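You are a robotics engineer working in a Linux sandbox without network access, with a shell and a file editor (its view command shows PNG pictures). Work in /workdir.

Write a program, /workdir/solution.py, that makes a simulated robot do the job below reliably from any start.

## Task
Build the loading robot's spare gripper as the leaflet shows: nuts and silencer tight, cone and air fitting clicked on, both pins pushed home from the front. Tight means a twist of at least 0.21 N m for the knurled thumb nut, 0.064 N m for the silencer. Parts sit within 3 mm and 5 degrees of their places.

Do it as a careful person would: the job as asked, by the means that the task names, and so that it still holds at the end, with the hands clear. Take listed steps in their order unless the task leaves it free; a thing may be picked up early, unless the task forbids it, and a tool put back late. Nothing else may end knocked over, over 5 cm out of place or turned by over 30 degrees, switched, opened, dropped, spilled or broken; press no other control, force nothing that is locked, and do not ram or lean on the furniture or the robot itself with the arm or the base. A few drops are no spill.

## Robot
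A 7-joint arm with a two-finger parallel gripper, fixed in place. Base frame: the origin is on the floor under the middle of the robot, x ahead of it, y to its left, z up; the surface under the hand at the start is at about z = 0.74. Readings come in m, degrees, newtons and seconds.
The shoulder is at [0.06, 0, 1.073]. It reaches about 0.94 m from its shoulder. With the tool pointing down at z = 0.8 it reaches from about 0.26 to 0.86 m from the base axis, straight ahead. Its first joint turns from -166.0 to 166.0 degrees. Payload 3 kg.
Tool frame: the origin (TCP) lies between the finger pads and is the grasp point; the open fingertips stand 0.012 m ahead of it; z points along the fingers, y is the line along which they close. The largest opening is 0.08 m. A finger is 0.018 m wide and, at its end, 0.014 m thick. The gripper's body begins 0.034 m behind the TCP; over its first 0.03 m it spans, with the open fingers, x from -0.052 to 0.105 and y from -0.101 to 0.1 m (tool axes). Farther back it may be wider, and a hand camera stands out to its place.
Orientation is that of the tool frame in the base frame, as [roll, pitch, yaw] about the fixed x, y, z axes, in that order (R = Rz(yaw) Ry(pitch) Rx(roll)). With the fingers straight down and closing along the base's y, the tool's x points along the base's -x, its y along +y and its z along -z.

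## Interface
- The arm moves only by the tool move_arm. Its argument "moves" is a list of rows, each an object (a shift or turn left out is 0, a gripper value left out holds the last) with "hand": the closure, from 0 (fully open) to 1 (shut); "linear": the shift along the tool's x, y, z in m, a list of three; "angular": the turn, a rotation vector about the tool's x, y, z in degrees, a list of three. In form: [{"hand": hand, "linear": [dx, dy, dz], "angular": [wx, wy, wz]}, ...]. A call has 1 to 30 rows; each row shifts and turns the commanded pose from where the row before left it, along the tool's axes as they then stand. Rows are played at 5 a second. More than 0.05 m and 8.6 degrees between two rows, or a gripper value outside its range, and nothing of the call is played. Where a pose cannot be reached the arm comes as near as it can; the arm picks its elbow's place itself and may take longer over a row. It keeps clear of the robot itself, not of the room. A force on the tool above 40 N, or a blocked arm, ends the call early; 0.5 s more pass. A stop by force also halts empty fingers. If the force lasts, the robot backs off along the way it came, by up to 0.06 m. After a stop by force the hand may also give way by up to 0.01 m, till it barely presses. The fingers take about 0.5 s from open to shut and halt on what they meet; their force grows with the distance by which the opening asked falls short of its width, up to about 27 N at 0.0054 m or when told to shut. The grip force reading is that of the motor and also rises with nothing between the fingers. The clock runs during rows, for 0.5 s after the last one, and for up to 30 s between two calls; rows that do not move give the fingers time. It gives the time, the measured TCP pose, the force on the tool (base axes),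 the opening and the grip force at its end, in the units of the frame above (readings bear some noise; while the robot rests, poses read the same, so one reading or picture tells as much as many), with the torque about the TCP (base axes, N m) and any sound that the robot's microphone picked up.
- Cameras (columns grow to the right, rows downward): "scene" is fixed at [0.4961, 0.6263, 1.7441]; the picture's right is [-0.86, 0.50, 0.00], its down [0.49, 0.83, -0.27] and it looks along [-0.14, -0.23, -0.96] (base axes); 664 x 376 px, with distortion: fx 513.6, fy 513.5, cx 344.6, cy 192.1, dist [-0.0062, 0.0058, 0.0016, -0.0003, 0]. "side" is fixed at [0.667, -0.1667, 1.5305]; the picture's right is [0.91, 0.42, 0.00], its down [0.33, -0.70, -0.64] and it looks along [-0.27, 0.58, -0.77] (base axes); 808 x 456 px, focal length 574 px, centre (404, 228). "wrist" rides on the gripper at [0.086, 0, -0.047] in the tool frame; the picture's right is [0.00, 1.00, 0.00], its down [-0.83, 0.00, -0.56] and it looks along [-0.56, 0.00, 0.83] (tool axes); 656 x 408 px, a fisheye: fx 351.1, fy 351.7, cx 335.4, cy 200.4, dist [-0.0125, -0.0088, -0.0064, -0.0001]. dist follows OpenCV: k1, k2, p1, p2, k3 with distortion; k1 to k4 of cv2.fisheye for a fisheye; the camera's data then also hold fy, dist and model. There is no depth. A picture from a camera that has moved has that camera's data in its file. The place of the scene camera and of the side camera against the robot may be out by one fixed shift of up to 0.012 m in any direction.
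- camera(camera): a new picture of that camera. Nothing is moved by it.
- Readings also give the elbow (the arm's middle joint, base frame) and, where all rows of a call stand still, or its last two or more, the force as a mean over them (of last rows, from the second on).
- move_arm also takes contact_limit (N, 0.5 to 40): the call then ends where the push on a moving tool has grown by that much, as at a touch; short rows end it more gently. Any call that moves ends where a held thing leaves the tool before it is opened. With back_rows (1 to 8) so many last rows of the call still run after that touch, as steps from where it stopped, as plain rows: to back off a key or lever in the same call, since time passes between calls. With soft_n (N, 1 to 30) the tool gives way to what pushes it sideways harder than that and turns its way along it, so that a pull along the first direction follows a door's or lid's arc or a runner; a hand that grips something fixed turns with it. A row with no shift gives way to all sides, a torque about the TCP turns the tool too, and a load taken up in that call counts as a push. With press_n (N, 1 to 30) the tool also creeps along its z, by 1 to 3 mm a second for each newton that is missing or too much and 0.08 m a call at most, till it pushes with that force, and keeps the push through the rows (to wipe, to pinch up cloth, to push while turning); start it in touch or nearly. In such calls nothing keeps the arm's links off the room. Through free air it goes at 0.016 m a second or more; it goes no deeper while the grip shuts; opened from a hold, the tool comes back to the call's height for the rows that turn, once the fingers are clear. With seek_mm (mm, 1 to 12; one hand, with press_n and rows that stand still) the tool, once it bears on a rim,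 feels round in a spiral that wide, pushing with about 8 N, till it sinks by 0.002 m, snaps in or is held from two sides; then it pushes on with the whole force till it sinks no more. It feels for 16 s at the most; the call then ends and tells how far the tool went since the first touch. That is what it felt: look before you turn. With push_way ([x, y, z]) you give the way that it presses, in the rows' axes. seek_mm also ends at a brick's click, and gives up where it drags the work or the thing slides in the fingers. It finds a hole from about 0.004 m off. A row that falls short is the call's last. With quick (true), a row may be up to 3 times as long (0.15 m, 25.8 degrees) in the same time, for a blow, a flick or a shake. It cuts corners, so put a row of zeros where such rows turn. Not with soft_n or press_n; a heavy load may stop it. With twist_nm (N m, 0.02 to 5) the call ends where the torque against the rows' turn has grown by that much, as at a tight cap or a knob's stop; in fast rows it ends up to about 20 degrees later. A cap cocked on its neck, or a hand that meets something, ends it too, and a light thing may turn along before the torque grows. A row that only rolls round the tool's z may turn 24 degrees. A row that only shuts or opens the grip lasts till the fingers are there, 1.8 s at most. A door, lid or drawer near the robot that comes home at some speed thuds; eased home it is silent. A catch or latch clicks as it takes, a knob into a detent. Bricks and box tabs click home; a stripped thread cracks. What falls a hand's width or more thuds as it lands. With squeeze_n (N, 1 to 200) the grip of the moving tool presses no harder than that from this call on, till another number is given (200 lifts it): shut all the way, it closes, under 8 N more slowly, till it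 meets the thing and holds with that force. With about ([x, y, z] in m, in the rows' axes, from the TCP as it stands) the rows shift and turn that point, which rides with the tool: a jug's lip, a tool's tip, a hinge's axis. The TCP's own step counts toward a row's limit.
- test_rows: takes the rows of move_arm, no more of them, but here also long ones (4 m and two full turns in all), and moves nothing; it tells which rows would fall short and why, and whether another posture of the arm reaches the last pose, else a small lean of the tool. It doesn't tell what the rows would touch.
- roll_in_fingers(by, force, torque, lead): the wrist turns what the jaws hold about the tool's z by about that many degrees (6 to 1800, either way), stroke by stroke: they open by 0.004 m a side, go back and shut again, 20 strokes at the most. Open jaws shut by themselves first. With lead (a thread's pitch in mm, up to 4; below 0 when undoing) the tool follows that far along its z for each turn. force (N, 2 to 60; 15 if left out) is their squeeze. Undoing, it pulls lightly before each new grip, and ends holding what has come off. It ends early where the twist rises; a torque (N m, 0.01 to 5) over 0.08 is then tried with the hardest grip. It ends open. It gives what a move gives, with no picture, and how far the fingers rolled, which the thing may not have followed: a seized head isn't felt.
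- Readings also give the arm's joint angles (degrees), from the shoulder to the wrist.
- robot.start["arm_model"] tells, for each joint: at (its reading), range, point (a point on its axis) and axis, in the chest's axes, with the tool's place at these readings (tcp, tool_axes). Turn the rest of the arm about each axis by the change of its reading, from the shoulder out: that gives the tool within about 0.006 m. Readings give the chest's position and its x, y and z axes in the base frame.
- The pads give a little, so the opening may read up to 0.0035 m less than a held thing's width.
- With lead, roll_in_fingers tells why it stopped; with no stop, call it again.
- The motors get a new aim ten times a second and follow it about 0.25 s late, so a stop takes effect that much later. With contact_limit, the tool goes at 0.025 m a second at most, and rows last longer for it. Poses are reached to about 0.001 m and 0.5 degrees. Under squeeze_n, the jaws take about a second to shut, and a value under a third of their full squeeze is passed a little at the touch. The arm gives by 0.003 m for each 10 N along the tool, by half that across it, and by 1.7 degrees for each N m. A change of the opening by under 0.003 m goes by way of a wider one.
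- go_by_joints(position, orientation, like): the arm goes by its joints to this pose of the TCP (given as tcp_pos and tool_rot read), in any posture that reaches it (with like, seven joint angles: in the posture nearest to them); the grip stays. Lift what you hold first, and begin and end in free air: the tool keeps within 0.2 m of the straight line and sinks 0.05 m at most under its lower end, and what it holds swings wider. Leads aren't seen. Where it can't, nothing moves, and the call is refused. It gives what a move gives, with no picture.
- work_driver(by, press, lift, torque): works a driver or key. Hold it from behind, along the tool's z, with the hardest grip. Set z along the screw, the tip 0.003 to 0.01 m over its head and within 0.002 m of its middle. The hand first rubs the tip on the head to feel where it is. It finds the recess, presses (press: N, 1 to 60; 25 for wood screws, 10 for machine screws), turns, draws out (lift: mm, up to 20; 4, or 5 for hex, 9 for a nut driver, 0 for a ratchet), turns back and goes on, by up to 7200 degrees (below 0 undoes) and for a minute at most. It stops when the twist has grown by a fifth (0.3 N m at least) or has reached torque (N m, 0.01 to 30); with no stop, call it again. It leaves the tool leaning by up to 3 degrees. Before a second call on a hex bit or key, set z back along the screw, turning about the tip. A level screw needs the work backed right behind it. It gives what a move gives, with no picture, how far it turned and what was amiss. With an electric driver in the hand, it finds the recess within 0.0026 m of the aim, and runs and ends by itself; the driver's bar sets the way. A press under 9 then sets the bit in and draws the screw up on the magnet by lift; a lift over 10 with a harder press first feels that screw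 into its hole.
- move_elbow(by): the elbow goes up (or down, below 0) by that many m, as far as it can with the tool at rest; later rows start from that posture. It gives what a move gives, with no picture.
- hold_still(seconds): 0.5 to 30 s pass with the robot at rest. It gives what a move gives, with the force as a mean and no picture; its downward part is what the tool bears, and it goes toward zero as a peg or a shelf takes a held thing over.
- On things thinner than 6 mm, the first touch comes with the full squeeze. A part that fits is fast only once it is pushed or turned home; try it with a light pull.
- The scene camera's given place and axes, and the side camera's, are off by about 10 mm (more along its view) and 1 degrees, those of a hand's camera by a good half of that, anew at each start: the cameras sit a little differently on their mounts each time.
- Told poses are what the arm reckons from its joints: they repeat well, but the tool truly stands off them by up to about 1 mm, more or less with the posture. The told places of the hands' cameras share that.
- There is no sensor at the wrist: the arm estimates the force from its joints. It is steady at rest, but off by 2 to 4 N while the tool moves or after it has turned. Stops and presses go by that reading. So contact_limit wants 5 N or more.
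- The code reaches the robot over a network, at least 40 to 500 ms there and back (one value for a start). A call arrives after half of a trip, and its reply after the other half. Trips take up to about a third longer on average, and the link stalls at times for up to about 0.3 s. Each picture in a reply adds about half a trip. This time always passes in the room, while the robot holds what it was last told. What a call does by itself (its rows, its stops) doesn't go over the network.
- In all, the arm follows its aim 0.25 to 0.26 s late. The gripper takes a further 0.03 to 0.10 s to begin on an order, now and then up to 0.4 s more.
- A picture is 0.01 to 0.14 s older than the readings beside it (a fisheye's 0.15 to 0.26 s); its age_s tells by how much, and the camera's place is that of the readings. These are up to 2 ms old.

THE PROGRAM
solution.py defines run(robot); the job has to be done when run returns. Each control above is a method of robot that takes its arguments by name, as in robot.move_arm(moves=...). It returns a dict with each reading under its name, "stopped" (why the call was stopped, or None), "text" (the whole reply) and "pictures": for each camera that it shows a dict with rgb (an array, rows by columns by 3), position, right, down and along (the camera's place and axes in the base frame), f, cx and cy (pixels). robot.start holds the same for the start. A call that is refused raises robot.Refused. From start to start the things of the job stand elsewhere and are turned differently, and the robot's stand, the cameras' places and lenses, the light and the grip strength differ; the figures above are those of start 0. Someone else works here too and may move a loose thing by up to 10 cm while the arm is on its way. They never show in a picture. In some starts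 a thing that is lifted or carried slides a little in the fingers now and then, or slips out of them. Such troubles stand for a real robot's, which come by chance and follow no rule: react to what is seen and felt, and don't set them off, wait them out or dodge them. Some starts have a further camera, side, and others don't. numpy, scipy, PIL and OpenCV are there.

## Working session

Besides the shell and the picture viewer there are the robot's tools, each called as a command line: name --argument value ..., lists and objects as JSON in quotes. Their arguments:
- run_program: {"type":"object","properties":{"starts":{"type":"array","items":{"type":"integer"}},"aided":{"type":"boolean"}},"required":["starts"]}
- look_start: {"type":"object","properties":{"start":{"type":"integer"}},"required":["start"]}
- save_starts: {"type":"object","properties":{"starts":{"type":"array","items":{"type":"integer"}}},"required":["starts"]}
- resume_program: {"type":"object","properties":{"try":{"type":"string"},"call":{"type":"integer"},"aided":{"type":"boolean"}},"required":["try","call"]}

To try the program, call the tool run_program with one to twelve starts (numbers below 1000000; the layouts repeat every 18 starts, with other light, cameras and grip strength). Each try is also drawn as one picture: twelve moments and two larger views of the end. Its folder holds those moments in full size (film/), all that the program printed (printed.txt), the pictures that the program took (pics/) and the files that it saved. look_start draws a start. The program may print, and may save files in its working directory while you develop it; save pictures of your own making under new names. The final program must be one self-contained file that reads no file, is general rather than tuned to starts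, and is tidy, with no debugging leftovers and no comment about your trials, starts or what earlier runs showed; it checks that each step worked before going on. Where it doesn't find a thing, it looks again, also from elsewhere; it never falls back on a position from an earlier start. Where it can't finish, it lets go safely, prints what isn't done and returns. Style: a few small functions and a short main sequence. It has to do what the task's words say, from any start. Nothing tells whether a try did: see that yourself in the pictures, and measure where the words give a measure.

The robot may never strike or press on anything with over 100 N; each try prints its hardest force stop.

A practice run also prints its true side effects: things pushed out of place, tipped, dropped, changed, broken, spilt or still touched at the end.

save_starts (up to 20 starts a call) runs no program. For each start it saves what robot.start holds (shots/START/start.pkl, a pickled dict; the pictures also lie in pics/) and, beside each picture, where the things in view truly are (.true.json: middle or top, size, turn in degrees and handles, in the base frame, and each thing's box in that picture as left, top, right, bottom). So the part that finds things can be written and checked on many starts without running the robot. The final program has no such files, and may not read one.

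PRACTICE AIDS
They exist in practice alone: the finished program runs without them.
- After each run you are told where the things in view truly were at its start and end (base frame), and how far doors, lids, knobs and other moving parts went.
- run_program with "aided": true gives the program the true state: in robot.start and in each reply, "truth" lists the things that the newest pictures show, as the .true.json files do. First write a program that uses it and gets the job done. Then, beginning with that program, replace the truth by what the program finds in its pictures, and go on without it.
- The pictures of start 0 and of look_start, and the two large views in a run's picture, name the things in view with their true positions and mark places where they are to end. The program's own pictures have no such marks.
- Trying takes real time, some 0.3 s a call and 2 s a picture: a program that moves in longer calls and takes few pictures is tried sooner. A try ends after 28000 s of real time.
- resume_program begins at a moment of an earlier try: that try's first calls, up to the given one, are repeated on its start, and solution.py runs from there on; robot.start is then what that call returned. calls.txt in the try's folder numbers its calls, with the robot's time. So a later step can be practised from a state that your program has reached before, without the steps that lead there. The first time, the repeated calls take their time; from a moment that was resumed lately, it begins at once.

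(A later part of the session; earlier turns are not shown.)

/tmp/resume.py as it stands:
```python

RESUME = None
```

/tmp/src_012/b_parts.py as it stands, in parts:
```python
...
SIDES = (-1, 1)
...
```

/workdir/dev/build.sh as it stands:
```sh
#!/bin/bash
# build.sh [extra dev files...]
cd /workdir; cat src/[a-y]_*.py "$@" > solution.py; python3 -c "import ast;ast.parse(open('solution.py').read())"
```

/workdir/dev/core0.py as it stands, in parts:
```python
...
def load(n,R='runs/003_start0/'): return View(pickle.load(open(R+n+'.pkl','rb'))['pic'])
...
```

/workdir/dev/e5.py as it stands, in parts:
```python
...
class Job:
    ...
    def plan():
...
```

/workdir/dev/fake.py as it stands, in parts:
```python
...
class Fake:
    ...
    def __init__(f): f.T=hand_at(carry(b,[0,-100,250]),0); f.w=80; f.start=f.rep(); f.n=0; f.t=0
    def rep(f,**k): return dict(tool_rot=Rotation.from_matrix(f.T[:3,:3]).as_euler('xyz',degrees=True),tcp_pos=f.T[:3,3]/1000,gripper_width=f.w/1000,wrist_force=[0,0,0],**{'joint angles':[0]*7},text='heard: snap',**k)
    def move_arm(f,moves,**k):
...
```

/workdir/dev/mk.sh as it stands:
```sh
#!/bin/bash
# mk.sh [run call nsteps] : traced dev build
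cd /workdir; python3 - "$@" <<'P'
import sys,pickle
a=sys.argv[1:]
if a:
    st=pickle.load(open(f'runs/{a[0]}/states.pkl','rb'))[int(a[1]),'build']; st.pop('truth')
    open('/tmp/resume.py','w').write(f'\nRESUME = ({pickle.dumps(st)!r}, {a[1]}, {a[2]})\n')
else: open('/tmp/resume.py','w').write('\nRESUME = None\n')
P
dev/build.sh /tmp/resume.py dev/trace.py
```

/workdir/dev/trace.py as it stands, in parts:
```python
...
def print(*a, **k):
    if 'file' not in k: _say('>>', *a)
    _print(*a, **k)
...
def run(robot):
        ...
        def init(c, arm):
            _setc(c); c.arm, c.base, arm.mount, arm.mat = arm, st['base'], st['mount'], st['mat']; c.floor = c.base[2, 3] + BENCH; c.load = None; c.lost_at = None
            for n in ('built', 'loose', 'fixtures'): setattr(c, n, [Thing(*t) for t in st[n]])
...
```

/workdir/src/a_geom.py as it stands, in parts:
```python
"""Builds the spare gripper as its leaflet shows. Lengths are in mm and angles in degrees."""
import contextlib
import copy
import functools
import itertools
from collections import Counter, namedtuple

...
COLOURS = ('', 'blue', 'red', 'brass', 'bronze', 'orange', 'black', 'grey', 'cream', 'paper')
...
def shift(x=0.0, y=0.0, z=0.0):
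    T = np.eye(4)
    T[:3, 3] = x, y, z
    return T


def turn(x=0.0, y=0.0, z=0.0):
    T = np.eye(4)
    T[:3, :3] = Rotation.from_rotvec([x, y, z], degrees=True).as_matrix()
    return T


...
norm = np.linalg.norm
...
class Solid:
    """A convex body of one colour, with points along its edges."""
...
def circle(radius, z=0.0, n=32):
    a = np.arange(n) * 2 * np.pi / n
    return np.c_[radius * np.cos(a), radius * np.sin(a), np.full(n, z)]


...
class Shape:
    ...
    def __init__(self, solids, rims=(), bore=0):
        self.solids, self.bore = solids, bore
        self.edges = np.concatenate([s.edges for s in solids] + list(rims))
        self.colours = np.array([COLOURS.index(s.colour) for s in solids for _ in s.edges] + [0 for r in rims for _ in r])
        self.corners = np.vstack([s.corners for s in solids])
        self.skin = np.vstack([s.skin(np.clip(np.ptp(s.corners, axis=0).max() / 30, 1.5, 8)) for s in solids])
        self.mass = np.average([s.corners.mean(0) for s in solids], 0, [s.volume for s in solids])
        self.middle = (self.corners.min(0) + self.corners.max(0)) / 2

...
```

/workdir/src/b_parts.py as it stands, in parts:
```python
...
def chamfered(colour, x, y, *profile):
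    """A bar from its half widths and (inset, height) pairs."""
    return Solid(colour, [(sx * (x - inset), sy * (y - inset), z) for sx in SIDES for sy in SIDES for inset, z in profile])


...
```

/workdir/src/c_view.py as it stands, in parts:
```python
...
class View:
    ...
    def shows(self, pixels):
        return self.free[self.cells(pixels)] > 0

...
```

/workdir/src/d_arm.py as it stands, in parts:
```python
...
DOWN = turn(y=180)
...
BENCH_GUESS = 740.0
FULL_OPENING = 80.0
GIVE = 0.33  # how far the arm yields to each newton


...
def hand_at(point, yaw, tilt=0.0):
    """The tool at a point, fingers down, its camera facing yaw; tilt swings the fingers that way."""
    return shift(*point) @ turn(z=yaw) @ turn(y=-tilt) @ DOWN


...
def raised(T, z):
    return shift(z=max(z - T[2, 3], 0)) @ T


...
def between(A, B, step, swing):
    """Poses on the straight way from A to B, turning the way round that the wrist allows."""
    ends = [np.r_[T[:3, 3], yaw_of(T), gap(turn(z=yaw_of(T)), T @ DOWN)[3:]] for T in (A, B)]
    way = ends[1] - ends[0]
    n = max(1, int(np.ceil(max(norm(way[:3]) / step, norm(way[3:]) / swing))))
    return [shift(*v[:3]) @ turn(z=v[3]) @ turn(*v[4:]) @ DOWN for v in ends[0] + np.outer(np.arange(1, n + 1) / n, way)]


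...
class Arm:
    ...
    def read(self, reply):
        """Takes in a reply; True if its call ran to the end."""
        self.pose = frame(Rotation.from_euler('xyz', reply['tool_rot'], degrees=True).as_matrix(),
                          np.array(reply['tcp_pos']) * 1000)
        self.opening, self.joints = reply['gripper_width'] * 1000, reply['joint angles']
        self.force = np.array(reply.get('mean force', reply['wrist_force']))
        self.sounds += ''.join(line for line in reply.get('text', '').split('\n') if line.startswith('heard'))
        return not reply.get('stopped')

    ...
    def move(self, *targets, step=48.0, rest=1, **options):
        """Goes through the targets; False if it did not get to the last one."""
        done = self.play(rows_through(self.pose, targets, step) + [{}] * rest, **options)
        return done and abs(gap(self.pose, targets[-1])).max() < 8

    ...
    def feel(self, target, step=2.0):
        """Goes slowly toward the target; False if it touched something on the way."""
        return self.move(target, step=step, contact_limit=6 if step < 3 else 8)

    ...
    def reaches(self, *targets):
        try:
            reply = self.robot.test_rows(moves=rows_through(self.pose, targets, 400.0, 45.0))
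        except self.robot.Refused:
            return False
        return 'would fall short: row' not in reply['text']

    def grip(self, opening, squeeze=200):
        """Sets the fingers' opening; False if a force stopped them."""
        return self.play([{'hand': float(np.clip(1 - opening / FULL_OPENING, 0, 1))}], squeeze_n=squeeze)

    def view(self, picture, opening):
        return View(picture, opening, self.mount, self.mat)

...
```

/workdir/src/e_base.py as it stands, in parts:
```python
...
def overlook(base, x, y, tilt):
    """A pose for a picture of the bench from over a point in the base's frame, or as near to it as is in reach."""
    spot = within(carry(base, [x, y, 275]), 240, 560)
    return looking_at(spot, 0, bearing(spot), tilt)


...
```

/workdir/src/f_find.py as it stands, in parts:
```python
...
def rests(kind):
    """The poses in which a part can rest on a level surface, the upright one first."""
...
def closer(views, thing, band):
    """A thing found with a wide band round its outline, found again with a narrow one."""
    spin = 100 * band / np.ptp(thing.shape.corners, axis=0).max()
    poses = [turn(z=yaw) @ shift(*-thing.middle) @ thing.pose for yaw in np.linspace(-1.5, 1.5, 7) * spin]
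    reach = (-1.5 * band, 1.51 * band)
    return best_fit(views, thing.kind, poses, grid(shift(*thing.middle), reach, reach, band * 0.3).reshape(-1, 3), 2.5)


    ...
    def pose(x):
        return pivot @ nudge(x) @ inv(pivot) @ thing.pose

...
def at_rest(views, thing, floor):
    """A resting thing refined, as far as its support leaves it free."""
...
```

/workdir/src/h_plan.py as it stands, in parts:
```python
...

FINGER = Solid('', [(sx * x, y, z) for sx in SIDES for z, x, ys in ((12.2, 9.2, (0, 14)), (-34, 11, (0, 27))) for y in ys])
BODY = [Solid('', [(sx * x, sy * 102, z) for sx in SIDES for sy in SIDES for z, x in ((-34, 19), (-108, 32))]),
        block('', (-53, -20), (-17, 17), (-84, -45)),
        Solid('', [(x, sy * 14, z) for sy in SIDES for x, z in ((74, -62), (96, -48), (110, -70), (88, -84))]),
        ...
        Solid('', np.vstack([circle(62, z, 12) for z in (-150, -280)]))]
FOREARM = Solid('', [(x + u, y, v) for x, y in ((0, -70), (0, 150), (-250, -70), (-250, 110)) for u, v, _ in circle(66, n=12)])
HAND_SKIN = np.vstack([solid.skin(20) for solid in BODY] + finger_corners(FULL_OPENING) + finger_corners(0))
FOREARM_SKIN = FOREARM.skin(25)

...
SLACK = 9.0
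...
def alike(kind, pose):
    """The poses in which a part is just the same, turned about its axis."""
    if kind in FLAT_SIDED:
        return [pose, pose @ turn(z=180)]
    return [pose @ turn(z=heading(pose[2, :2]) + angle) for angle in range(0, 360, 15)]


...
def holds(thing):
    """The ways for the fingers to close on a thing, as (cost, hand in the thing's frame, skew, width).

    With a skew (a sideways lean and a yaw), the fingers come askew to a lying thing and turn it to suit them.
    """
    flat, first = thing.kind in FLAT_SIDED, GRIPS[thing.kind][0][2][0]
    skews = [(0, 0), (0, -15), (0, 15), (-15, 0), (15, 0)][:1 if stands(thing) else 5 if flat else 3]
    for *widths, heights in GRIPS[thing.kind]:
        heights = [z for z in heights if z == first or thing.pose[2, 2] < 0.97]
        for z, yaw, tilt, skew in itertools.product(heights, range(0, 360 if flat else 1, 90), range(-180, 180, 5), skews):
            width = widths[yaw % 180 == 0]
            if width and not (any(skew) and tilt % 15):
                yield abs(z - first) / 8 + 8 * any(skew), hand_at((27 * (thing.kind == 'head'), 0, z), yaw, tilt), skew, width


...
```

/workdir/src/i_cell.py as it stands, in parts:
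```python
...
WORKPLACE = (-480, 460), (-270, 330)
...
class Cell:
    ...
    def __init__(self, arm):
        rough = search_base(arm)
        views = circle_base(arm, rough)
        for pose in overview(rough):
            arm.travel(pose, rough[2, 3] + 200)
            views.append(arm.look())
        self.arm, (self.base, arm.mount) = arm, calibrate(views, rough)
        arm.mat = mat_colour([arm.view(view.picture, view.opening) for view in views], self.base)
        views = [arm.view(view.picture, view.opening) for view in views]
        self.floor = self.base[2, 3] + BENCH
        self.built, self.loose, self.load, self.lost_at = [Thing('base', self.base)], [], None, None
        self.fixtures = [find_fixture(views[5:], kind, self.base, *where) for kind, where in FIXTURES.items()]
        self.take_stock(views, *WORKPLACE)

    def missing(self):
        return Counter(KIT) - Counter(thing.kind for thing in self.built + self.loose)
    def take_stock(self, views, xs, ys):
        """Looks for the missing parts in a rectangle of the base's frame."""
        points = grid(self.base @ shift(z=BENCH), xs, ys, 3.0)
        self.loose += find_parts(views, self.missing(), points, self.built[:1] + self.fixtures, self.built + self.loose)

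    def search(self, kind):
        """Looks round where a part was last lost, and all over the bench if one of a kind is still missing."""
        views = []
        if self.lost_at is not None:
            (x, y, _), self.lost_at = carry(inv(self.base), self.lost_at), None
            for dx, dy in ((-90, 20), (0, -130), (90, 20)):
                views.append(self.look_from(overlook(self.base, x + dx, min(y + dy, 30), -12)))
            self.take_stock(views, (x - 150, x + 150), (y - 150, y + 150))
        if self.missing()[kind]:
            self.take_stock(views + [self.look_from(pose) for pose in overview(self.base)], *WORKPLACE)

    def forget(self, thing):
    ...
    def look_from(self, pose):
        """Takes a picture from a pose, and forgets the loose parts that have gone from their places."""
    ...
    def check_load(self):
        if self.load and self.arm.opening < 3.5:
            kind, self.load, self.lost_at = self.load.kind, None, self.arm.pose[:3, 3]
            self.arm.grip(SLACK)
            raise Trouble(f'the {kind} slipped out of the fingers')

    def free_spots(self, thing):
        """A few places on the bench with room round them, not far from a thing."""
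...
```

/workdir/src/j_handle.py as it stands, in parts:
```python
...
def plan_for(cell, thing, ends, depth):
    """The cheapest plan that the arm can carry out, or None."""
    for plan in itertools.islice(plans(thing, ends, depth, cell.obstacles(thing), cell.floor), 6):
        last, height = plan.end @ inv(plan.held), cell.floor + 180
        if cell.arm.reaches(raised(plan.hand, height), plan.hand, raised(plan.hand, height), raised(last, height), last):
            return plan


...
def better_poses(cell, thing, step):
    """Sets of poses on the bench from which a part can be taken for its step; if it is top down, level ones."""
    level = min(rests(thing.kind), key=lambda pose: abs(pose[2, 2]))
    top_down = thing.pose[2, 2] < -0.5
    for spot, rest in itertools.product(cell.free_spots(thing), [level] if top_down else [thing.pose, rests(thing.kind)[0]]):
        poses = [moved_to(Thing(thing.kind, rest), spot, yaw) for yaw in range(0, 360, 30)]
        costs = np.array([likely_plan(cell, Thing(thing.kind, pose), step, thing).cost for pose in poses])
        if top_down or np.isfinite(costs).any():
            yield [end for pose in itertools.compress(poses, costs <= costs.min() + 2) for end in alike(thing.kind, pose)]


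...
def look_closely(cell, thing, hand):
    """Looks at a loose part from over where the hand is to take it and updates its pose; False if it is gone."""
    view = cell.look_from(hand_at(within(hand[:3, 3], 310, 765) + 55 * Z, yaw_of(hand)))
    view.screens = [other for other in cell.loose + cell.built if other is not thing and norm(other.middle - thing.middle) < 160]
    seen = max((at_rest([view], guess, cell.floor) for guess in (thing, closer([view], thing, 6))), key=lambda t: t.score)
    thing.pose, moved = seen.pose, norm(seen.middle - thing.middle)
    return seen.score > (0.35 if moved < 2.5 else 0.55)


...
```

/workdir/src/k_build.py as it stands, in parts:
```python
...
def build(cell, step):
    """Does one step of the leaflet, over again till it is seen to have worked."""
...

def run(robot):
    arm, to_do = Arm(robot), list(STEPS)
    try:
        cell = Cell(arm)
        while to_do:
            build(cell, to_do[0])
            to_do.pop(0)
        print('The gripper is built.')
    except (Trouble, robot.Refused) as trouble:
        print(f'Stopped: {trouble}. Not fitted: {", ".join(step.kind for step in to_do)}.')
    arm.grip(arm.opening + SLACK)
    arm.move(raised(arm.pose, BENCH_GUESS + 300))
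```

```bash
cd /workdir; cat src/c_view.py src/e_base.py; awk 'length>120{print FILENAME":"FNR": "length}' src/*.py; python3 -m pyflakes --version 2>/dev/null
```

```text
# ---------------------------------------------------------------- pictures

def sample(image, pixels):
    flat = np.asarray(pixels, np.float32).reshape(-1, 2)
    rows = np.vstack([flat, np.zeros((1000 - len(flat) % 1000, 2), np.float32)]).reshape(-1, 1000, 2)
    values = cv2.remap(image, rows, None, cv2.INTER_CUBIC, borderMode=cv2.BORDER_CONSTANT)
    return values.reshape((-1,) + image.shape[2:])[:len(flat)].reshape(pixels.shape[:-1] + image.shape[2:])


def ramp(x, low, high):
    return np.clip((x - low) / (high - low), 0, 1)


def stains_of(rgb, mat):
    """For each of COLOURS, how much each pixel has it. Hues and brightness count against the mat's near by."""
    r, g, b = np.moveaxis(np.log((rgb + 8) / (mat + 8), dtype=np.float32), 2, 0)
    warmth, pallor, light = r - b, (r + b) / 2 - g, (r + g + b) / 3
    bare = np.float32((abs(warmth) < 0.08) & (abs(pallor) < 0.035) & (light > -0.6))
    light -= cv2.blur(light * bare, (151, 151)) / (cv2.blur(bare, (151, 151)) + 0.02)
    warm, ruddy, plain = ramp(warmth, 0.32, 0.5), ramp(pallor, 0.22, 0.36), ramp(abs(warmth), 0.45, 0.25)
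    yellowish, pale = ramp(pallor + 0.2 * warmth, 0.18, 0.1), ramp(pallor, 0.025, 0.06) * plain
    maps = {'': 0 * light,
            'blue': ramp(-warmth, 0.25, 0.55),
            'red': warm * ruddy,
            'brass': warm * yellowish,
            'bronze': warm * (1 - ruddy) * ramp(warmth, 1.2, 1.0),
            'orange': ramp(warmth, 0.45, 0.7) * (1 - ruddy) * (1 - yellowish),
            'black': np.maximum(pale * ramp(light, -0.35, -0.65), plain * ramp(light, -0.55, -0.85)),
            'grey': pale * ramp(warmth, 0.11, 0.05) * ramp(light, -1.05, -0.8),
            'cream': pale * ramp(warmth, 0.05, 0.11) * ramp(light, -0.7, -0.45),
            'paper': pale * ramp(light, -0.7, -0.45)}
    return np.array([255 * maps[colour] for colour in COLOURS], np.uint8)


class View:
    """A picture of the wrist camera. Its true pose is the told one times the mount's error."""

    def __init__(self, picture, opening, mount, mat):
        self.picture, self.opening = picture, opening
        axes = Rotation.from_matrix(np.c_[picture['right'], picture['down'], picture['along']]).as_matrix()
        self.told = frame(axes, np.array(picture['position']) * 1000)
        self.pose = self.told @ mount
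        self.focal = np.array([picture['f'], picture['fy']])
        self.centre = np.array([picture['cx'], picture['cy']])
        self.bend = np.r_[picture['dist'][::-1], 1]
        rgb = cv2.GaussianBlur(picture['rgb'].astype(np.float32), (0, 0), 0.6)
        self.tone = 2 * rgb - rgb.mean(2, keepdims=True)
        self.stains = stains_of(cv2.GaussianBlur(rgb, (0, 0), 0.6), mat)
        self.free = self.beside_fingers(opening, CAMERA @ mount)
        self.screens = []

    def beside_fingers(self, opening, camera):
        """A mask of the pixels that show the room."""
        free = np.zeros(self.tone.shape[:2], np.uint8)
        free[3:-3, 3:-3] = 1
        rows, columns = np.indices(free.shape)
        free[np.hypot(columns - self.centre[0], rows - self.centre[1]) > 0.96 * self.focal[0]] = 0
        for finger in finger_corners(opening, 1.0):
            cv2.fillConvexPoly(free, cv2.convexHull(self.pixels(carry(inv(camera), finger)).astype(np.int32)), 0)
        return free

    def unmasked(self):
        view = copy.copy(self)
        view.free = np.ones_like(self.free)
        return view

    def pixels(self, points):
        """Where points given in the camera's frame show."""
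        r = np.hypot(points[..., 0], points[..., 1])
        angle = np.minimum(np.arctan2(r, points[..., 2]), 1.35)
        bent = angle * np.polyval(self.bend, angle * angle) / np.maximum(r, 1e-9)
        return self.centre + self.focal * points[..., :2] * bent[..., None]

    def project(self, points):
        return self.pixels(carry(inv(self.pose), points))

    def cells(self, pixels):
        """The row and column of each pixel."""
        return tuple(np.clip(pixels[..., 1 - k] + 0.5, 0, self.free.shape[k] - 1).astype(int) for k in (0, 1))

    def shows(self, pixels):
        return self.free[self.cells(pixels)] > 0

    def stain(self, colour, points):
        """How much each point has the colour (an index into COLOURS), and whether it is in sight."""
        cells = self.cells(self.project(points))
        return self.stains[(colour,) + cells] / 255, self.free[cells] > 0

    def lacks(self, thing):
        """Whether the bare mat shows where a thing near by should be."""
        pixels = self.project(carry(thing.pose, thing.shape.skin[::5]))
        in_sight = norm(thing.middle - self.pose[:3, 3]) < 400 and self.shows(pixels).mean() > 0.7
        return in_sight and self.stains.max(0)[self.cells(pixels[self.shows(pixels)])].mean() < 80

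    def edges_of(self, shape, T):
        """The edge points in sight of a shape posed at T in the camera's frame, and whether each is on its outline."""
        index, outer = shape.seen_from(inv(T)[:3, 3])
        for screen in self.screens:
            into = inv(screen.pose) @ self.pose
            keep = ~screen.shape.hides(carry(into @ T, shape.edges[index, 0]), into[:3, 3])
            index, outer = index[keep], outer[keep]
        return index, outer

    def outline(self, shape, T):
        """The same as indices, pixels and normals."""
        index, _ = self.edges_of(shape, T)
        point, tangent = shape.edges[index, 0], shape.edges[index, 1]
        at = self.pixels(carry(T, point))
        along = unit(self.pixels(carry(T, point + 0.1 * tangent)) - at)
        return index, at, np.c_[-along[:, 1], along[:, 0]]

    def edges_near(self, shape, T, reach):
        """The picture's edges within reach of a shape's: index, pixel, normal and weight of each."""
        index, at, normal = self.outline(shape, T)
        steps = np.arange(-reach - 1, reach + 1.01, 0.5)
        line = at[:, None] + steps[:, None] * normal[:, None]
        keep = self.shows(line).all(1)
        index, at, normal = index[keep], at[keep], normal[keep]
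        profile = sample(self.tone, line[keep])
        slope = norm(profile[:, 2:] - profile[:, :-2], axis=2)
        before, here, after, steps = slope[:, :-2], slope[:, 1:-1], slope[:, 2:], steps[2:-2]
        peak = (here >= before) & (here > after)
        best = np.arange(len(at)), (np.sqrt(here) * peak * np.exp(-0.85 * (steps / reach) ** 2)).argmax(1)
        bulge = np.minimum(before[best] - 2 * here[best] + after[best], -1e-6)
        offset = steps[best[1]] + np.clip(0.25 * (before[best] - after[best]) / bulge, -0.5, 0.5)
        return index, at + offset[:, None] * normal, normal, np.clip((here[best] - 4) / 20, 0, 1) * peak[best]


def fit(place, spread, reaches=(5, 3, 2, 1.5, 1.5)):
    """Lays shapes on the pictures' edges. place(x) lists (view, shape, pose in the camera's frame).

    x starts at zero and is expected within spread. Returns x and the share of edge points that agree.
    """
    x, prior = np.zeros(len(spread)), 1 / np.square(spread)
    for reach in reaches:
        found = [view.edges_near(shape, T, reach) for view, shape, T in place(x)]
        clear = np.concatenate([edge[3] for edge in found])

        def misses(x):
            return np.concatenate([((view.pixels(carry(T, shape.edges[i, 0])) - at) * normal).sum(1)
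                                   for (view, shape, T), (i, at, normal, _) in zip(place(x), found)])

        miss = misses(x)
        J = np.array([(misses(x + 0.01 * e) - miss) / 0.01 for e in np.eye(len(x))]).T
        step = np.zeros(len(x))
        for _ in range(6):
            weight = clear / (1 + ((miss + J @ step) / (0.3 * reach)) ** 2)
            step = -np.linalg.solve(J.T * weight @ J + np.diag(prior), J.T @ (weight * miss) + prior * x)
        x = x + step
    return x, np.sum((abs(miss + J @ step) < 0.9) & (clear > 0.15)) / max(len(miss), 12)


def colour_match(views, shape, T, offsets=np.zeros((1, 3)), band=1.6):
    """For each offset of a shape from T: how much of its colour lies just inside its outline, and just outside."""
    inside, outside, count = np.zeros((3, len(offsets)))
    for view in views:
        eye = (inv(T) @ view.pose)[:3, 3]
        index, outer = view.edges_of(shape, inv(view.pose) @ T)
        index = index[outer][::1 + outer.sum() // 50]
        point, tangent, a, b = shape.edges[index].transpose(1, 0, 2)
        out = band * unit(np.cross(tangent, point - eye))
        out *= np.sign((out * (a + b)).sum(1, keepdims=True))
        keep = ~shape.hides(eye + 3 * (point + out - eye), eye)
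        (within, seen), (without, clear) = [
            view.stain(shape.colours[index[keep]], carry(T, (point + s * out)[keep]) + offsets[:, None]) for s in SIDES]
        seen &= clear
        inside, outside, count = inside + (within * seen).sum(1), outside + (without * seen).sum(1), count + seen.sum(1)
    return inside / (count + 3), outside / (count + 3)


# ---------------------------------------------------------------- finding the base and the camera's mount

OPEN_FINGERS = Shape([block('', (-1, 1), (-1, 1), (-61, -60))],
                     [seam((9, s * y, -4), (9, s * y, 7), X) for s in SIDES for y in (49.3, 54.3)]
                     + [seam((9, s * 43, 9.75), (9, s * 49, 9.75), X) for s in SIDES])


def grid(T, xs, ys, cell):
    """The points of a rectangle in T's xy plane, as rows by columns."""
    x, y = np.meshgrid(np.arange(*xs, cell), np.arange(*ys, cell))
    return carry(T, np.dstack([x, y, 0 * x]))


def ports_in(view):
    """The middles of the blue and the yellow ring round the base's two ports, or None."""
    points = grid(shift(*view.pose[:2, 3], BENCH_GUESS - BENCH), (-350, 350), (-350, 350), 1.0)
    pixels = view.project(points)
    rgb = view.picture['rgb'][view.cells(pixels)] + 20.0
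    blueness = (rgb[..., 2] - rgb[..., :2].mean(2)) / rgb.mean(2) * view.shows(pixels)
    r = np.hypot(*np.mgrid[-18:19, -18:19])
    bands = [(abs(r - middle) < 1.5).astype(np.float32) for middle in (10.5, 6.5, 15)]
    ring, inside, outside = [cv2.filter2D(blueness.astype(np.float32), -1, band / band.sum()) for band in bands]
    peaks = []
    for score in (ring - np.maximum(inside, outside), np.minimum(inside, outside) - ring):
        top = (score == cv2.dilate(score, np.ones((15, 15)))) & (score > 0.09)
        peaks.append(list(zip(score[top], outside[top], points[top])))
    pairs = [(a * b, p, q) for (a, by_p, p), (b, by_q, q) in itertools.product(*peaks)
             if abs(norm(p - q) - 2 * PORT_X) < 15 and abs(by_p - by_q) < 0.2 and abs(by_p + by_q) < 0.6]
    return np.array(max(pairs, key=lambda pair: pair[0])[1:]) if pairs else None


def base_at(ports):
    return shift(*ports.mean(0)) @ turn(z=heading(ports[1] - ports[0])) @ shift(y=-PORT_Y)


def search_base(arm):
    """Sweeps over the bench, beginning where the scene camera looks, till the ports show."""
    scene = arm.robot.start['pictures']['scene']
    eye, along = np.array(scene['position']) * 1000, np.array(scene['along'])
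    first = bearing(eye + along * (BENCH_GUESS - eye[2]) / along[2])
    for radius, offset in itertools.product((470, 380, 580), (0, -30, 30, -60, 60, -90, 90)):
        azimuth = float(np.clip(first + offset, -130, 130))
        arm.travel(hand_at(out_at(azimuth, radius, 1050), azimuth, -15), 1050)
        ports = ports_in(arm.look())
        if ports is not None and (ports.mean(0) - SHOULDER) @ base_at(ports)[:3, 1] > 0:
            return base_at(ports)
    raise Trouble('the base is not to be seen')


def calibrate(views, base):
    """The base's pose and the camera's error on its mount, from pictures of the base."""
    seen = [(view, ports_in(view)) for view in views]
    seen = [(view, view.project(ports)) for view, ports in seen
            if ports is not None and norm(base_at(ports)[:3, 3] - base[:3, 3]) < 30]
    if len(seen) < 4:
        raise Trouble('the base shows in too few pictures')
    spread = np.r_[10, 10, 10, 1e-3, 1e-3, 3, 8, 8, 12, 1, 1, 1]
    ports = [(s * PORT_X, PORT_Y, 0) for s in SIDES]

    def place(x):
        return [(view, BASE, inv(view.told @ nudge(x[6:])) @ base @ nudge(x[:6])) for view, _ in seen]

    def misses(x):
        return np.r_[np.ravel([view.pixels(carry(T, ports)) - at for (view, _, T), (_, at) in zip(place(x), seen)]),
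                     x / spread]

    def with_fingers(x):
        return place(x) + [(view.unmasked(), OPEN_FINGERS, inv(CAMERA @ nudge(x[6:]))) for view in views]

    found = least_squares(misses, np.zeros(12), loss='soft_l1').x
    for scene, reaches in ((place, (3, 2, 1.5)), (with_fingers, (4, 3, 2, 1.5, 1.5))):
        fine, share = fit(lambda x: scene(found + x), spread, reaches)
        found = found + fine
    if share < 0.4:
        raise Trouble('the base does not look as it should')
    return base @ nudge(found[:6]), nudge(found[6:])


def circle_base(arm, base):
    """Pictures of the base from several sides and distances."""
    middle, facing = carry(base, [0, -35, 0]), bearing(base[:3, 3])
    views = []
    for distance, yaw, tilt in ((225, -80, -10), (235, -30, 15), (200, 0, -28), (235, 40, 12), (225, 100, -10)):
        arm.travel(looking_at(middle, distance, facing + yaw, tilt), base[2, 3] + 125)
        views.append(arm.look())
    return views


def overlook(base, x, y, tilt):
    """A pose for a picture of the bench from over a point in the base's frame, or as near to it as is in reach."""
    spot = within(carry(base, [x, y, 275]), 240, 560)
    return looking_at(spot, 0, bearing(spot), tilt)


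def overview(base):
    spots = [(x, 30, -12) for x in (-400, -200, 0, 200, 400)] + [(x, -170, -22) for x in (340, 110, -110, -340)]
    return [overlook(base, *spot) for spot in spots]


def mat_colour(views, base):
    points = grid(base @ shift(z=BENCH), (-420, 420), (-200, 120), 6.0).reshape(-1, 3)
    rgb = np.vstack([view.picture['rgb'][view.cells(pixels[view.shows(pixels)])] + 0.0
                     for view in views for pixels in [view.project(points)]])
    greenness = (rgb[:, 1] + 8) / (rgb[:, ::2].max(1) + 8)
    return np.median(rgb[greenness > np.percentile(greenness, 40)], axis=0)
src/a_geom.py:151: 122
src/b_parts.py:8: 123
src/d_arm.py:62: 121
src/h_plan.py:5: 123
src/h_plan.py:12: 127
src/h_plan.py:109: 123
src/h_plan.py:112: 126
src/j_handle.py:28: 121
src/j_handle.py:48: 125
src/j_handle.py:52: 122
src/j_handle.py:68: 129
src/j_handle.py:69: 122
```

```bash
cd /workdir; grep -h "stock" runs/012_*/trace.txt runs/014_*/trace.txt | cut -c1-330; sed -n 1,8p runs/014_start40/trace.txt | cut -c1-200
```

```text
#30 40s   stock ['pin[189, -124, -16]z0.0 0.83', 'pin[249, -124, -15]z-0.0 0.81', 'jaw[204, 150, -26]z-0.0 0.71'] missing {}
#30 45s   stock ['pin[190, -125, -16]z0.0 0.88', 'pin[249, -125, -15]z-0.0 0.84'] missing {}
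#30 38s   stock ['pin[190, -124, -16]z-0.0 0.83', 'pin[250, -124, -15]z-0.0 0.77', 'fitting[332, 62, -21]z0.0 0.74'] missing {}
#288 459s   stock ['spring[104, -192, -17] 0.93'] missing {}
#30 40s   stock ['pin[250, -124, -16]z0.0 0.86', 'pin[206, -163, -16]z0.0 0.83', 'jaw[85, 79, -15]z0.0 0.70'] missing {}
#30 39s   stock ['silencer[337, 144, -24]z-0.0 0.87', 'pin[190, -124, -16]z0.0 0.77', 'pin[250, -125, -16]z0.0 0.70'] missing {}
#30 43s   stock ['pin[249, -124, -16]z0.0 0.79', 'pin[164, -170, -24]z-0.0 0.76'] missing {}
#942 1643s   stock ['pin[94, -184, -25]z0.0 0.78'] missing {}
#34 58s   stock ['pin[190, -124, -17]z0.0 0.86', 'pin[250, -124, -16]z-0.0 0.77', 'jaw[205, 150, -27]z-0.0 0.74'] missing {}
#608 1085s   stock ['bush[-168, 51, -13] 0.91'] missing {}
#743 1381s   stock ['pin[-78, -159, -25]z0.0 0.83'] missing {}
#32 45s   stock ['pin[193, -137, -16]z-0.0 0.90', 'pin[249, -124, -16]z-0.0 0.87'] missing {}
#34 59s   stock ['pin[190, -125, -17]z0.0 0.84', 'pin[250, -125, -16]z-0.0 0.83', 'silencer[395, 72, -23]z-0.2 0.80'] missing {}
#30 50s   stock ['pin[189, -124, -16]z0.0 0.90', 'pin[242, -122, -16]z-0.0 0.85'] missing {}
#201 383s   stock ['collar[-331, -149, -28] 0.96'] missing {}
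#737 1381s   stock ['pin[94, -130, -25]z0.0 0.81'] missing {}
#36 50s   stock ['pin[250, -124, -17]z0.0 0.87', 'pin[190, -124, -17]z0.0 0.86', 'fitting[333, 62, -20]z0.0 0.82'] missing {}
#451 719s   stock ['nut[-292, 71, -22] 0.94'] missing {}
#30 48s   stock ['pin[189, -124, -16]z0.0 0.89', 'pin[249, -124, -16]z0.0 0.88', 'fitting[298, 116, -24]z0.0 0.82'] missing {}
#271 495s   stock ['head[34, -180, -14] 0.86'] missing {}
#468 813s   stock ['nut[-235, 5, -22] 0.94'] missing {}
#34 50s   stock ['pin[190, -124, -16]z0.0 0.84', 'pin[250, -124, -16]z0.0 0.80'] missing {}
#34 48s   stock ['pin[190, -125, -16]z0.0 0.85', 'pin[249, -125, -16]z0.0 0.80'] missing {}
#196 309s   stock ['barrel[-189, 124, -3] 0.98'] missing {}
#32 45s   stock ['pin[249, -124, -16]z0.0 0.86', 'pin[206, -163, -16]z0.0 0.83', 'jaw[85, 79, -16]z0.0 0.60'] missing {}
#305 503s   stock ['nut[-209, -182, -22] 0.91'] missing {}
#38 50s   stock ['pin[249, -124, -16]z0.0 0.84', 'pin[164, -170, -24]z-0.0 0.75'] missing {}
#329 494s   stock ['head[-163, -93, -14] 0.94'] missing {}
#34 46s   stock ['pin[250, -124, -16]z0.0 0.77', 'silencer[358, -26, -23]z-0.1 0.77', 'pin[167, -138, -24]z0.0 0.69'] missing {}
#625 936s   stock ['bush[-151, -136, -13] 0.75'] missing {}
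#32 40s   stock ['silencer[330, 20, -23]z-0.2 0.87', 'pin[250, -124, -16]z0.0 0.86', 'pin[190, -124, -17]z0.0 0.82'] missing {}
#30 50s   stock ['pin[189, -124, -16]z0.0 0.90', 'pin[242, -122, -16]z-0.0 0.85'] missing {}
#30 50s base [615.  129.3 771.6  -0.    0.  -90.1] mount [-2.8  6.8 -4.6 -0.6  0.2 -0.5]
#30 50s FITTING cpu 48
#32 85s   straighten [33, 34, 23, 85, -11, 86, 7] > [-16, -12, 0, 131, 0, 61, 56]
#34 89s   look True [0.72, 0.72] moved [-0.4 -0.7 -0.1  0.  -0.  -0.3] err [ 1.3 -0.1 -1.3] tilt 0
#35 89s   plan fitting[301, 75, -8] 0.56 c5.9 lean 0/0 roll -87/105 w15.8 at [ 0.  0. 27.]
#41 102s   grasp w 16.0 off [-0.  -0.3 -0.   0.  -0.  -0.1] F [0.1 0.5 0.8] g 32.4
#45 111s   regard [ 1.1  0.  -0.8  0.  -0.2  0. ] 0.8 0.81 err [ 0.7  0.2 -0.8] tilt 0
```

```bash
cd /workdir; python3 - <<'P'
def sub(f,*pairs):
    s=open(f).read()
    for a,b in pairs:
        assert s.count(a)==1,(f,a,s.count(a))
        s=s.replace(a,b)
    open(f,'w').write(s)
sub('src/a_geom.py',
("""        self.colours = np.array([COLOURS.index(s.colour) for s in solids for _ in s.edges] + [0 for r in rims for _ in r])
""","""        colours = [COLOURS.index(s.colour) for s in solids for _ in s.edges]
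        self.colours = np.pad(colours, (0, len(self.edges) - len(colours)))
"""),
('''"""Builds the spare gripper as its leaflet shows. Lengths are in mm and angles in degrees."""
''','''"""Builds the spare gripper as its leaflet shows. Lengths are in mm and angles in degrees.

The wrist camera finds the base and the parts by laying their shapes on its pictures. Each step of the leaflet then
fetches a part, feels it into its place, makes it fast, and looks whether it is there; see build() at the end.
"""
'''))
sub('src/b_parts.py',
("""    return Solid(colour, [(sx * (x - inset), sy * (y - inset), z) for sx in SIDES for sy in SIDES for inset, z in profile])
""","""    return Solid(colour, [(sx * (x - by), sy * (y - by), z) for sx in SIDES for sy in SIDES for by, z in profile])
"""))
sub('src/d_arm.py',
("""    return [shift(*v[:3]) @ turn(z=v[3]) @ turn(*v[4:]) @ DOWN for v in ends[0] + np.outer(np.arange(1, n + 1) / n, way)]
""","""    return [shift(*v[:3]) @ turn(z=v[3]) @ turn(*v[4:]) @ DOWN for v in np.linspace(*ends, n + 1)[1:]]
"""),
("""        self.force = np.array(""","""        self.holds = reply['grip_force'] > 10 and self.opening > 3.5
        self.force = np.array("""))
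sub('src/e_base.py',
("""def overview(base):
    spots = [(x, 30, -12) for x in (-400, -200, 0, 200, 400)] + [(x, -170, -22) for x in (340, 110, -110, -340)]
    return [overlook(base, *spot) for spot in spots]
""","""def overview(base, aside=0):
    spots = [(x, 30, -12) for x in (-400, -200, 0, 200, 400)] + [(x, -170, -22) for x in (340, 110, -110, -340)]
    return [overlook(base, x + aside, y, tilt) for x, y, tilt in spots]
"""))
sub('src/h_plan.py',
("""FINGER = Solid('', [(sx * x, y, z) for sx in SIDES for z, x, ys in ((12.2, 9.2, (0, 14)), (-34, 11, (0, 27))) for y in ys])
""","""FINGER = Solid('', [(sx * x, y, z) for sx in SIDES
                    for z, x, ys in ((12.2, 9.2, (0, 14)), (-34, 11, (0, 27))) for y in ys])
"""),
("""FOREARM = Solid('', [(x + u, y, v) for x, y in ((0, -70), (0, 150), (-250, -70), (-250, 110)) for u, v, _ in circle(66, n=12)])
""","""FOREARM = Solid('', [(x + u, y, v) for x, y in ((0, -70), (0, 150), (-250, -70), (-250, 110))
                     for u, v, _ in circle(66, n=12)])
"""),
("""        for z, yaw, tilt, skew in itertools.product(heights, range(0, 360 if flat else 1, 90), range(-180, 180, 5), skews):
            width = widths[yaw % 180 == 0]
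            if width and not (any(skew) and tilt % 15):
                yield abs(z - first) / 8 + 8 * any(skew), hand_at((27 * (thing.kind == 'head'), 0, z), yaw, tilt), skew, width
""","""        for z, yaw, tilt, skew in itertools.product(heights, yaws, range(-180, 180, 5), skews):
            width = widths[yaw % 180 == 0]
            if width and not (any(skew) and tilt % 15):
                yield abs(z - first) / 8 + 8 * any(skew), hand_at((x, 0, z), yaw, tilt), skew, width
"""),
("""    skews = [(0, 0), (0, -15)""","""    x, yaws = 27 * (thing.kind == 'head'), range(0, 360 if flat else 1, 90)
    skews = [(0, 0), (0, -15)"""))
sub('src/i_cell.py',
("""        self.take_stock(views, *WORKPLACE)

""","""        self.asides = itertools.cycle((-100, 50, 100, -50))
        self.take_stock(views, *WORKPLACE)

"""),
("""            self.take_stock(views + [self.look_from(pose) for pose in overview(self.base)], *WORKPLACE)
""","""            views += [self.look_from(pose) for pose in overview(self.base, next(self.asides))]
            self.take_stock(views, *WORKPLACE)
"""),
("self.opening < 3.5","self.opening < 3.5") if 0 else ("        if self.load and self.arm.opening < 3.5:","        if self.load and self.arm.opening < EMPTY:"))
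sub('src/d_arm.py',("self.opening > 3.5","self.opening > EMPTY"),("FULL_OPENING = 80.0\n","FULL_OPENING = 80.0\nEMPTY = 3.5  # an opening under which the fingers hold nothing\n"))
sub('src/j_handle.py',
("""        if cell.arm.reaches(raised(plan.hand, height), plan.hand, raised(plan.hand, height), raised(last, height), last):
""","""        over = raised(plan.hand, height)
        if cell.arm.reaches(over, plan.hand, over, raised(last, height), last):
"""),
("""    level = min(rests(thing.kind), key=lambda pose: abs(pose[2, 2]))
    top_down = thing.pose[2, 2] < -0.5
    for spot, rest in itertools.product(cell.free_spots(thing), [level] if top_down else [thing.pose, rests(thing.kind)[0]]):
""","""    upright, level = rests(thing.kind)[0], min(rests(thing.kind), key=lambda pose: abs(pose[2, 2]))
    top_down = thing.pose[2, 2] < -0.5
    for spot, rest in itertools.product(cell.free_spots(thing), [level] if top_down else [thing.pose, upright]):
"""),
("""            yield [end for pose in itertools.compress(poses, costs <= costs.min() + 2) for end in alike(thing.kind, pose)]
""","""            best = itertools.compress(poses, costs <= costs.min() + 2)
            yield [end for pose in best for end in alike(thing.kind, pose)]
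"""),
("""    view.screens = [other for other in cell.loose + cell.built if other is not thing and norm(other.middle - thing.middle) < 160]
    seen = max((at_rest([view], guess, cell.floor) for guess in (thing, closer([view], thing, 6))), key=lambda t: t.score)
""","""    view.screens = [other for other in cell.loose + cell.built if 0 < norm(other.middle - thing.middle) < 160]
    fits = [at_rest([view], guess, cell.floor) for guess in (thing, closer([view], thing, 6))]
    seen = max(fits, key=lambda fitted: fitted.score)
"""))
sub('src/k_build.py',
("""def run(robot):""",'''def withdraw(arm):
    """Takes the hand clear; what it may still hold is first lowered till it bears."""
    if arm.holds:
        arm.feel(shift(z=BENCH_GUESS - arm.pose[2, 3]) @ arm.pose, step=4)
    arm.grip(arm.opening + SLACK)
    arm.move(raised(arm.pose, BENCH_GUESS + 300))


def run(robot):'''),
("""    arm.grip(arm.opening + SLACK)
    arm.move(raised(arm.pose, BENCH_GUESS + 300))
""" if 0 else """for step in to_do)}.')
    arm.grip(arm.opening + SLACK)
    arm.move(raised(arm.pose, BENCH_GUESS + 300))""","""for step in to_do)}.')
    withdraw(arm)"""))
P
sed -i "s/wrist_force=\[0,0,0\],/wrist_force=[0,0,0],grip_force=0,/" dev/fake.py; sed -i "s/c.load = None; c.lost_at = None/c.load = None; c.lost_at = None; c.asides = itertools.cycle((-100, 50, 100, -50))/" dev/trace.py
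awk 'length>120{print FILENAME":"FNR": "length}' src/*.py; export OMP_NUM_THREADS=1; python3 dev/fake.py 13 & python3 dev/fake.py 6; wait; python3 - <<'P'
import pickle
d=pickle.load(open('/workdir/shots/3/start.pkl','rb')); print(d.keys(), d['grip_force'])
P
```

```text
  plan silencer c4.8 lean 1/2 at [-2. -6. 23.]
  set down silencer [ 370. -114.  -19.] [ 0.3  1.  -0.2] lean 1.0 cpu 12
  plan silencer c24.4 lean 49/43 at [-2. -9. 23.]
  plan pin c17.9 lean 12/33 at [-4. -7. 71.]
  plan pin c18.6 lean 1/43 at [-4. -8. 71.]
The gripper is built.
13 calls 505 t 955 cpu 48
  plan fitting c31.6 lean 14/15 at [6. 7. 5.]
  set down fitting [335. -50. -23.] [0.5 0.8 0. ] lean 14.0 cpu 21
  plan fitting c20.3 lean 29/60 at [ 6.  6. 27.]
The gripper is built.
6 calls 502 t 949 cpu 61
dict_keys(['stopped', 'text', 't', 'tcp_pos', 'tool_rot', 'wrist_force', 'wrist_torque', 'gripper_width', 'grip_force', 'joint angles', 'elbow', 'chest position', 'chest axes', 'pictures', 'arm_model']) 0.1
```

```bash
cd /workdir; cp -r src bak/src_015; dev/mk.sh
```

```text
(no output)
```

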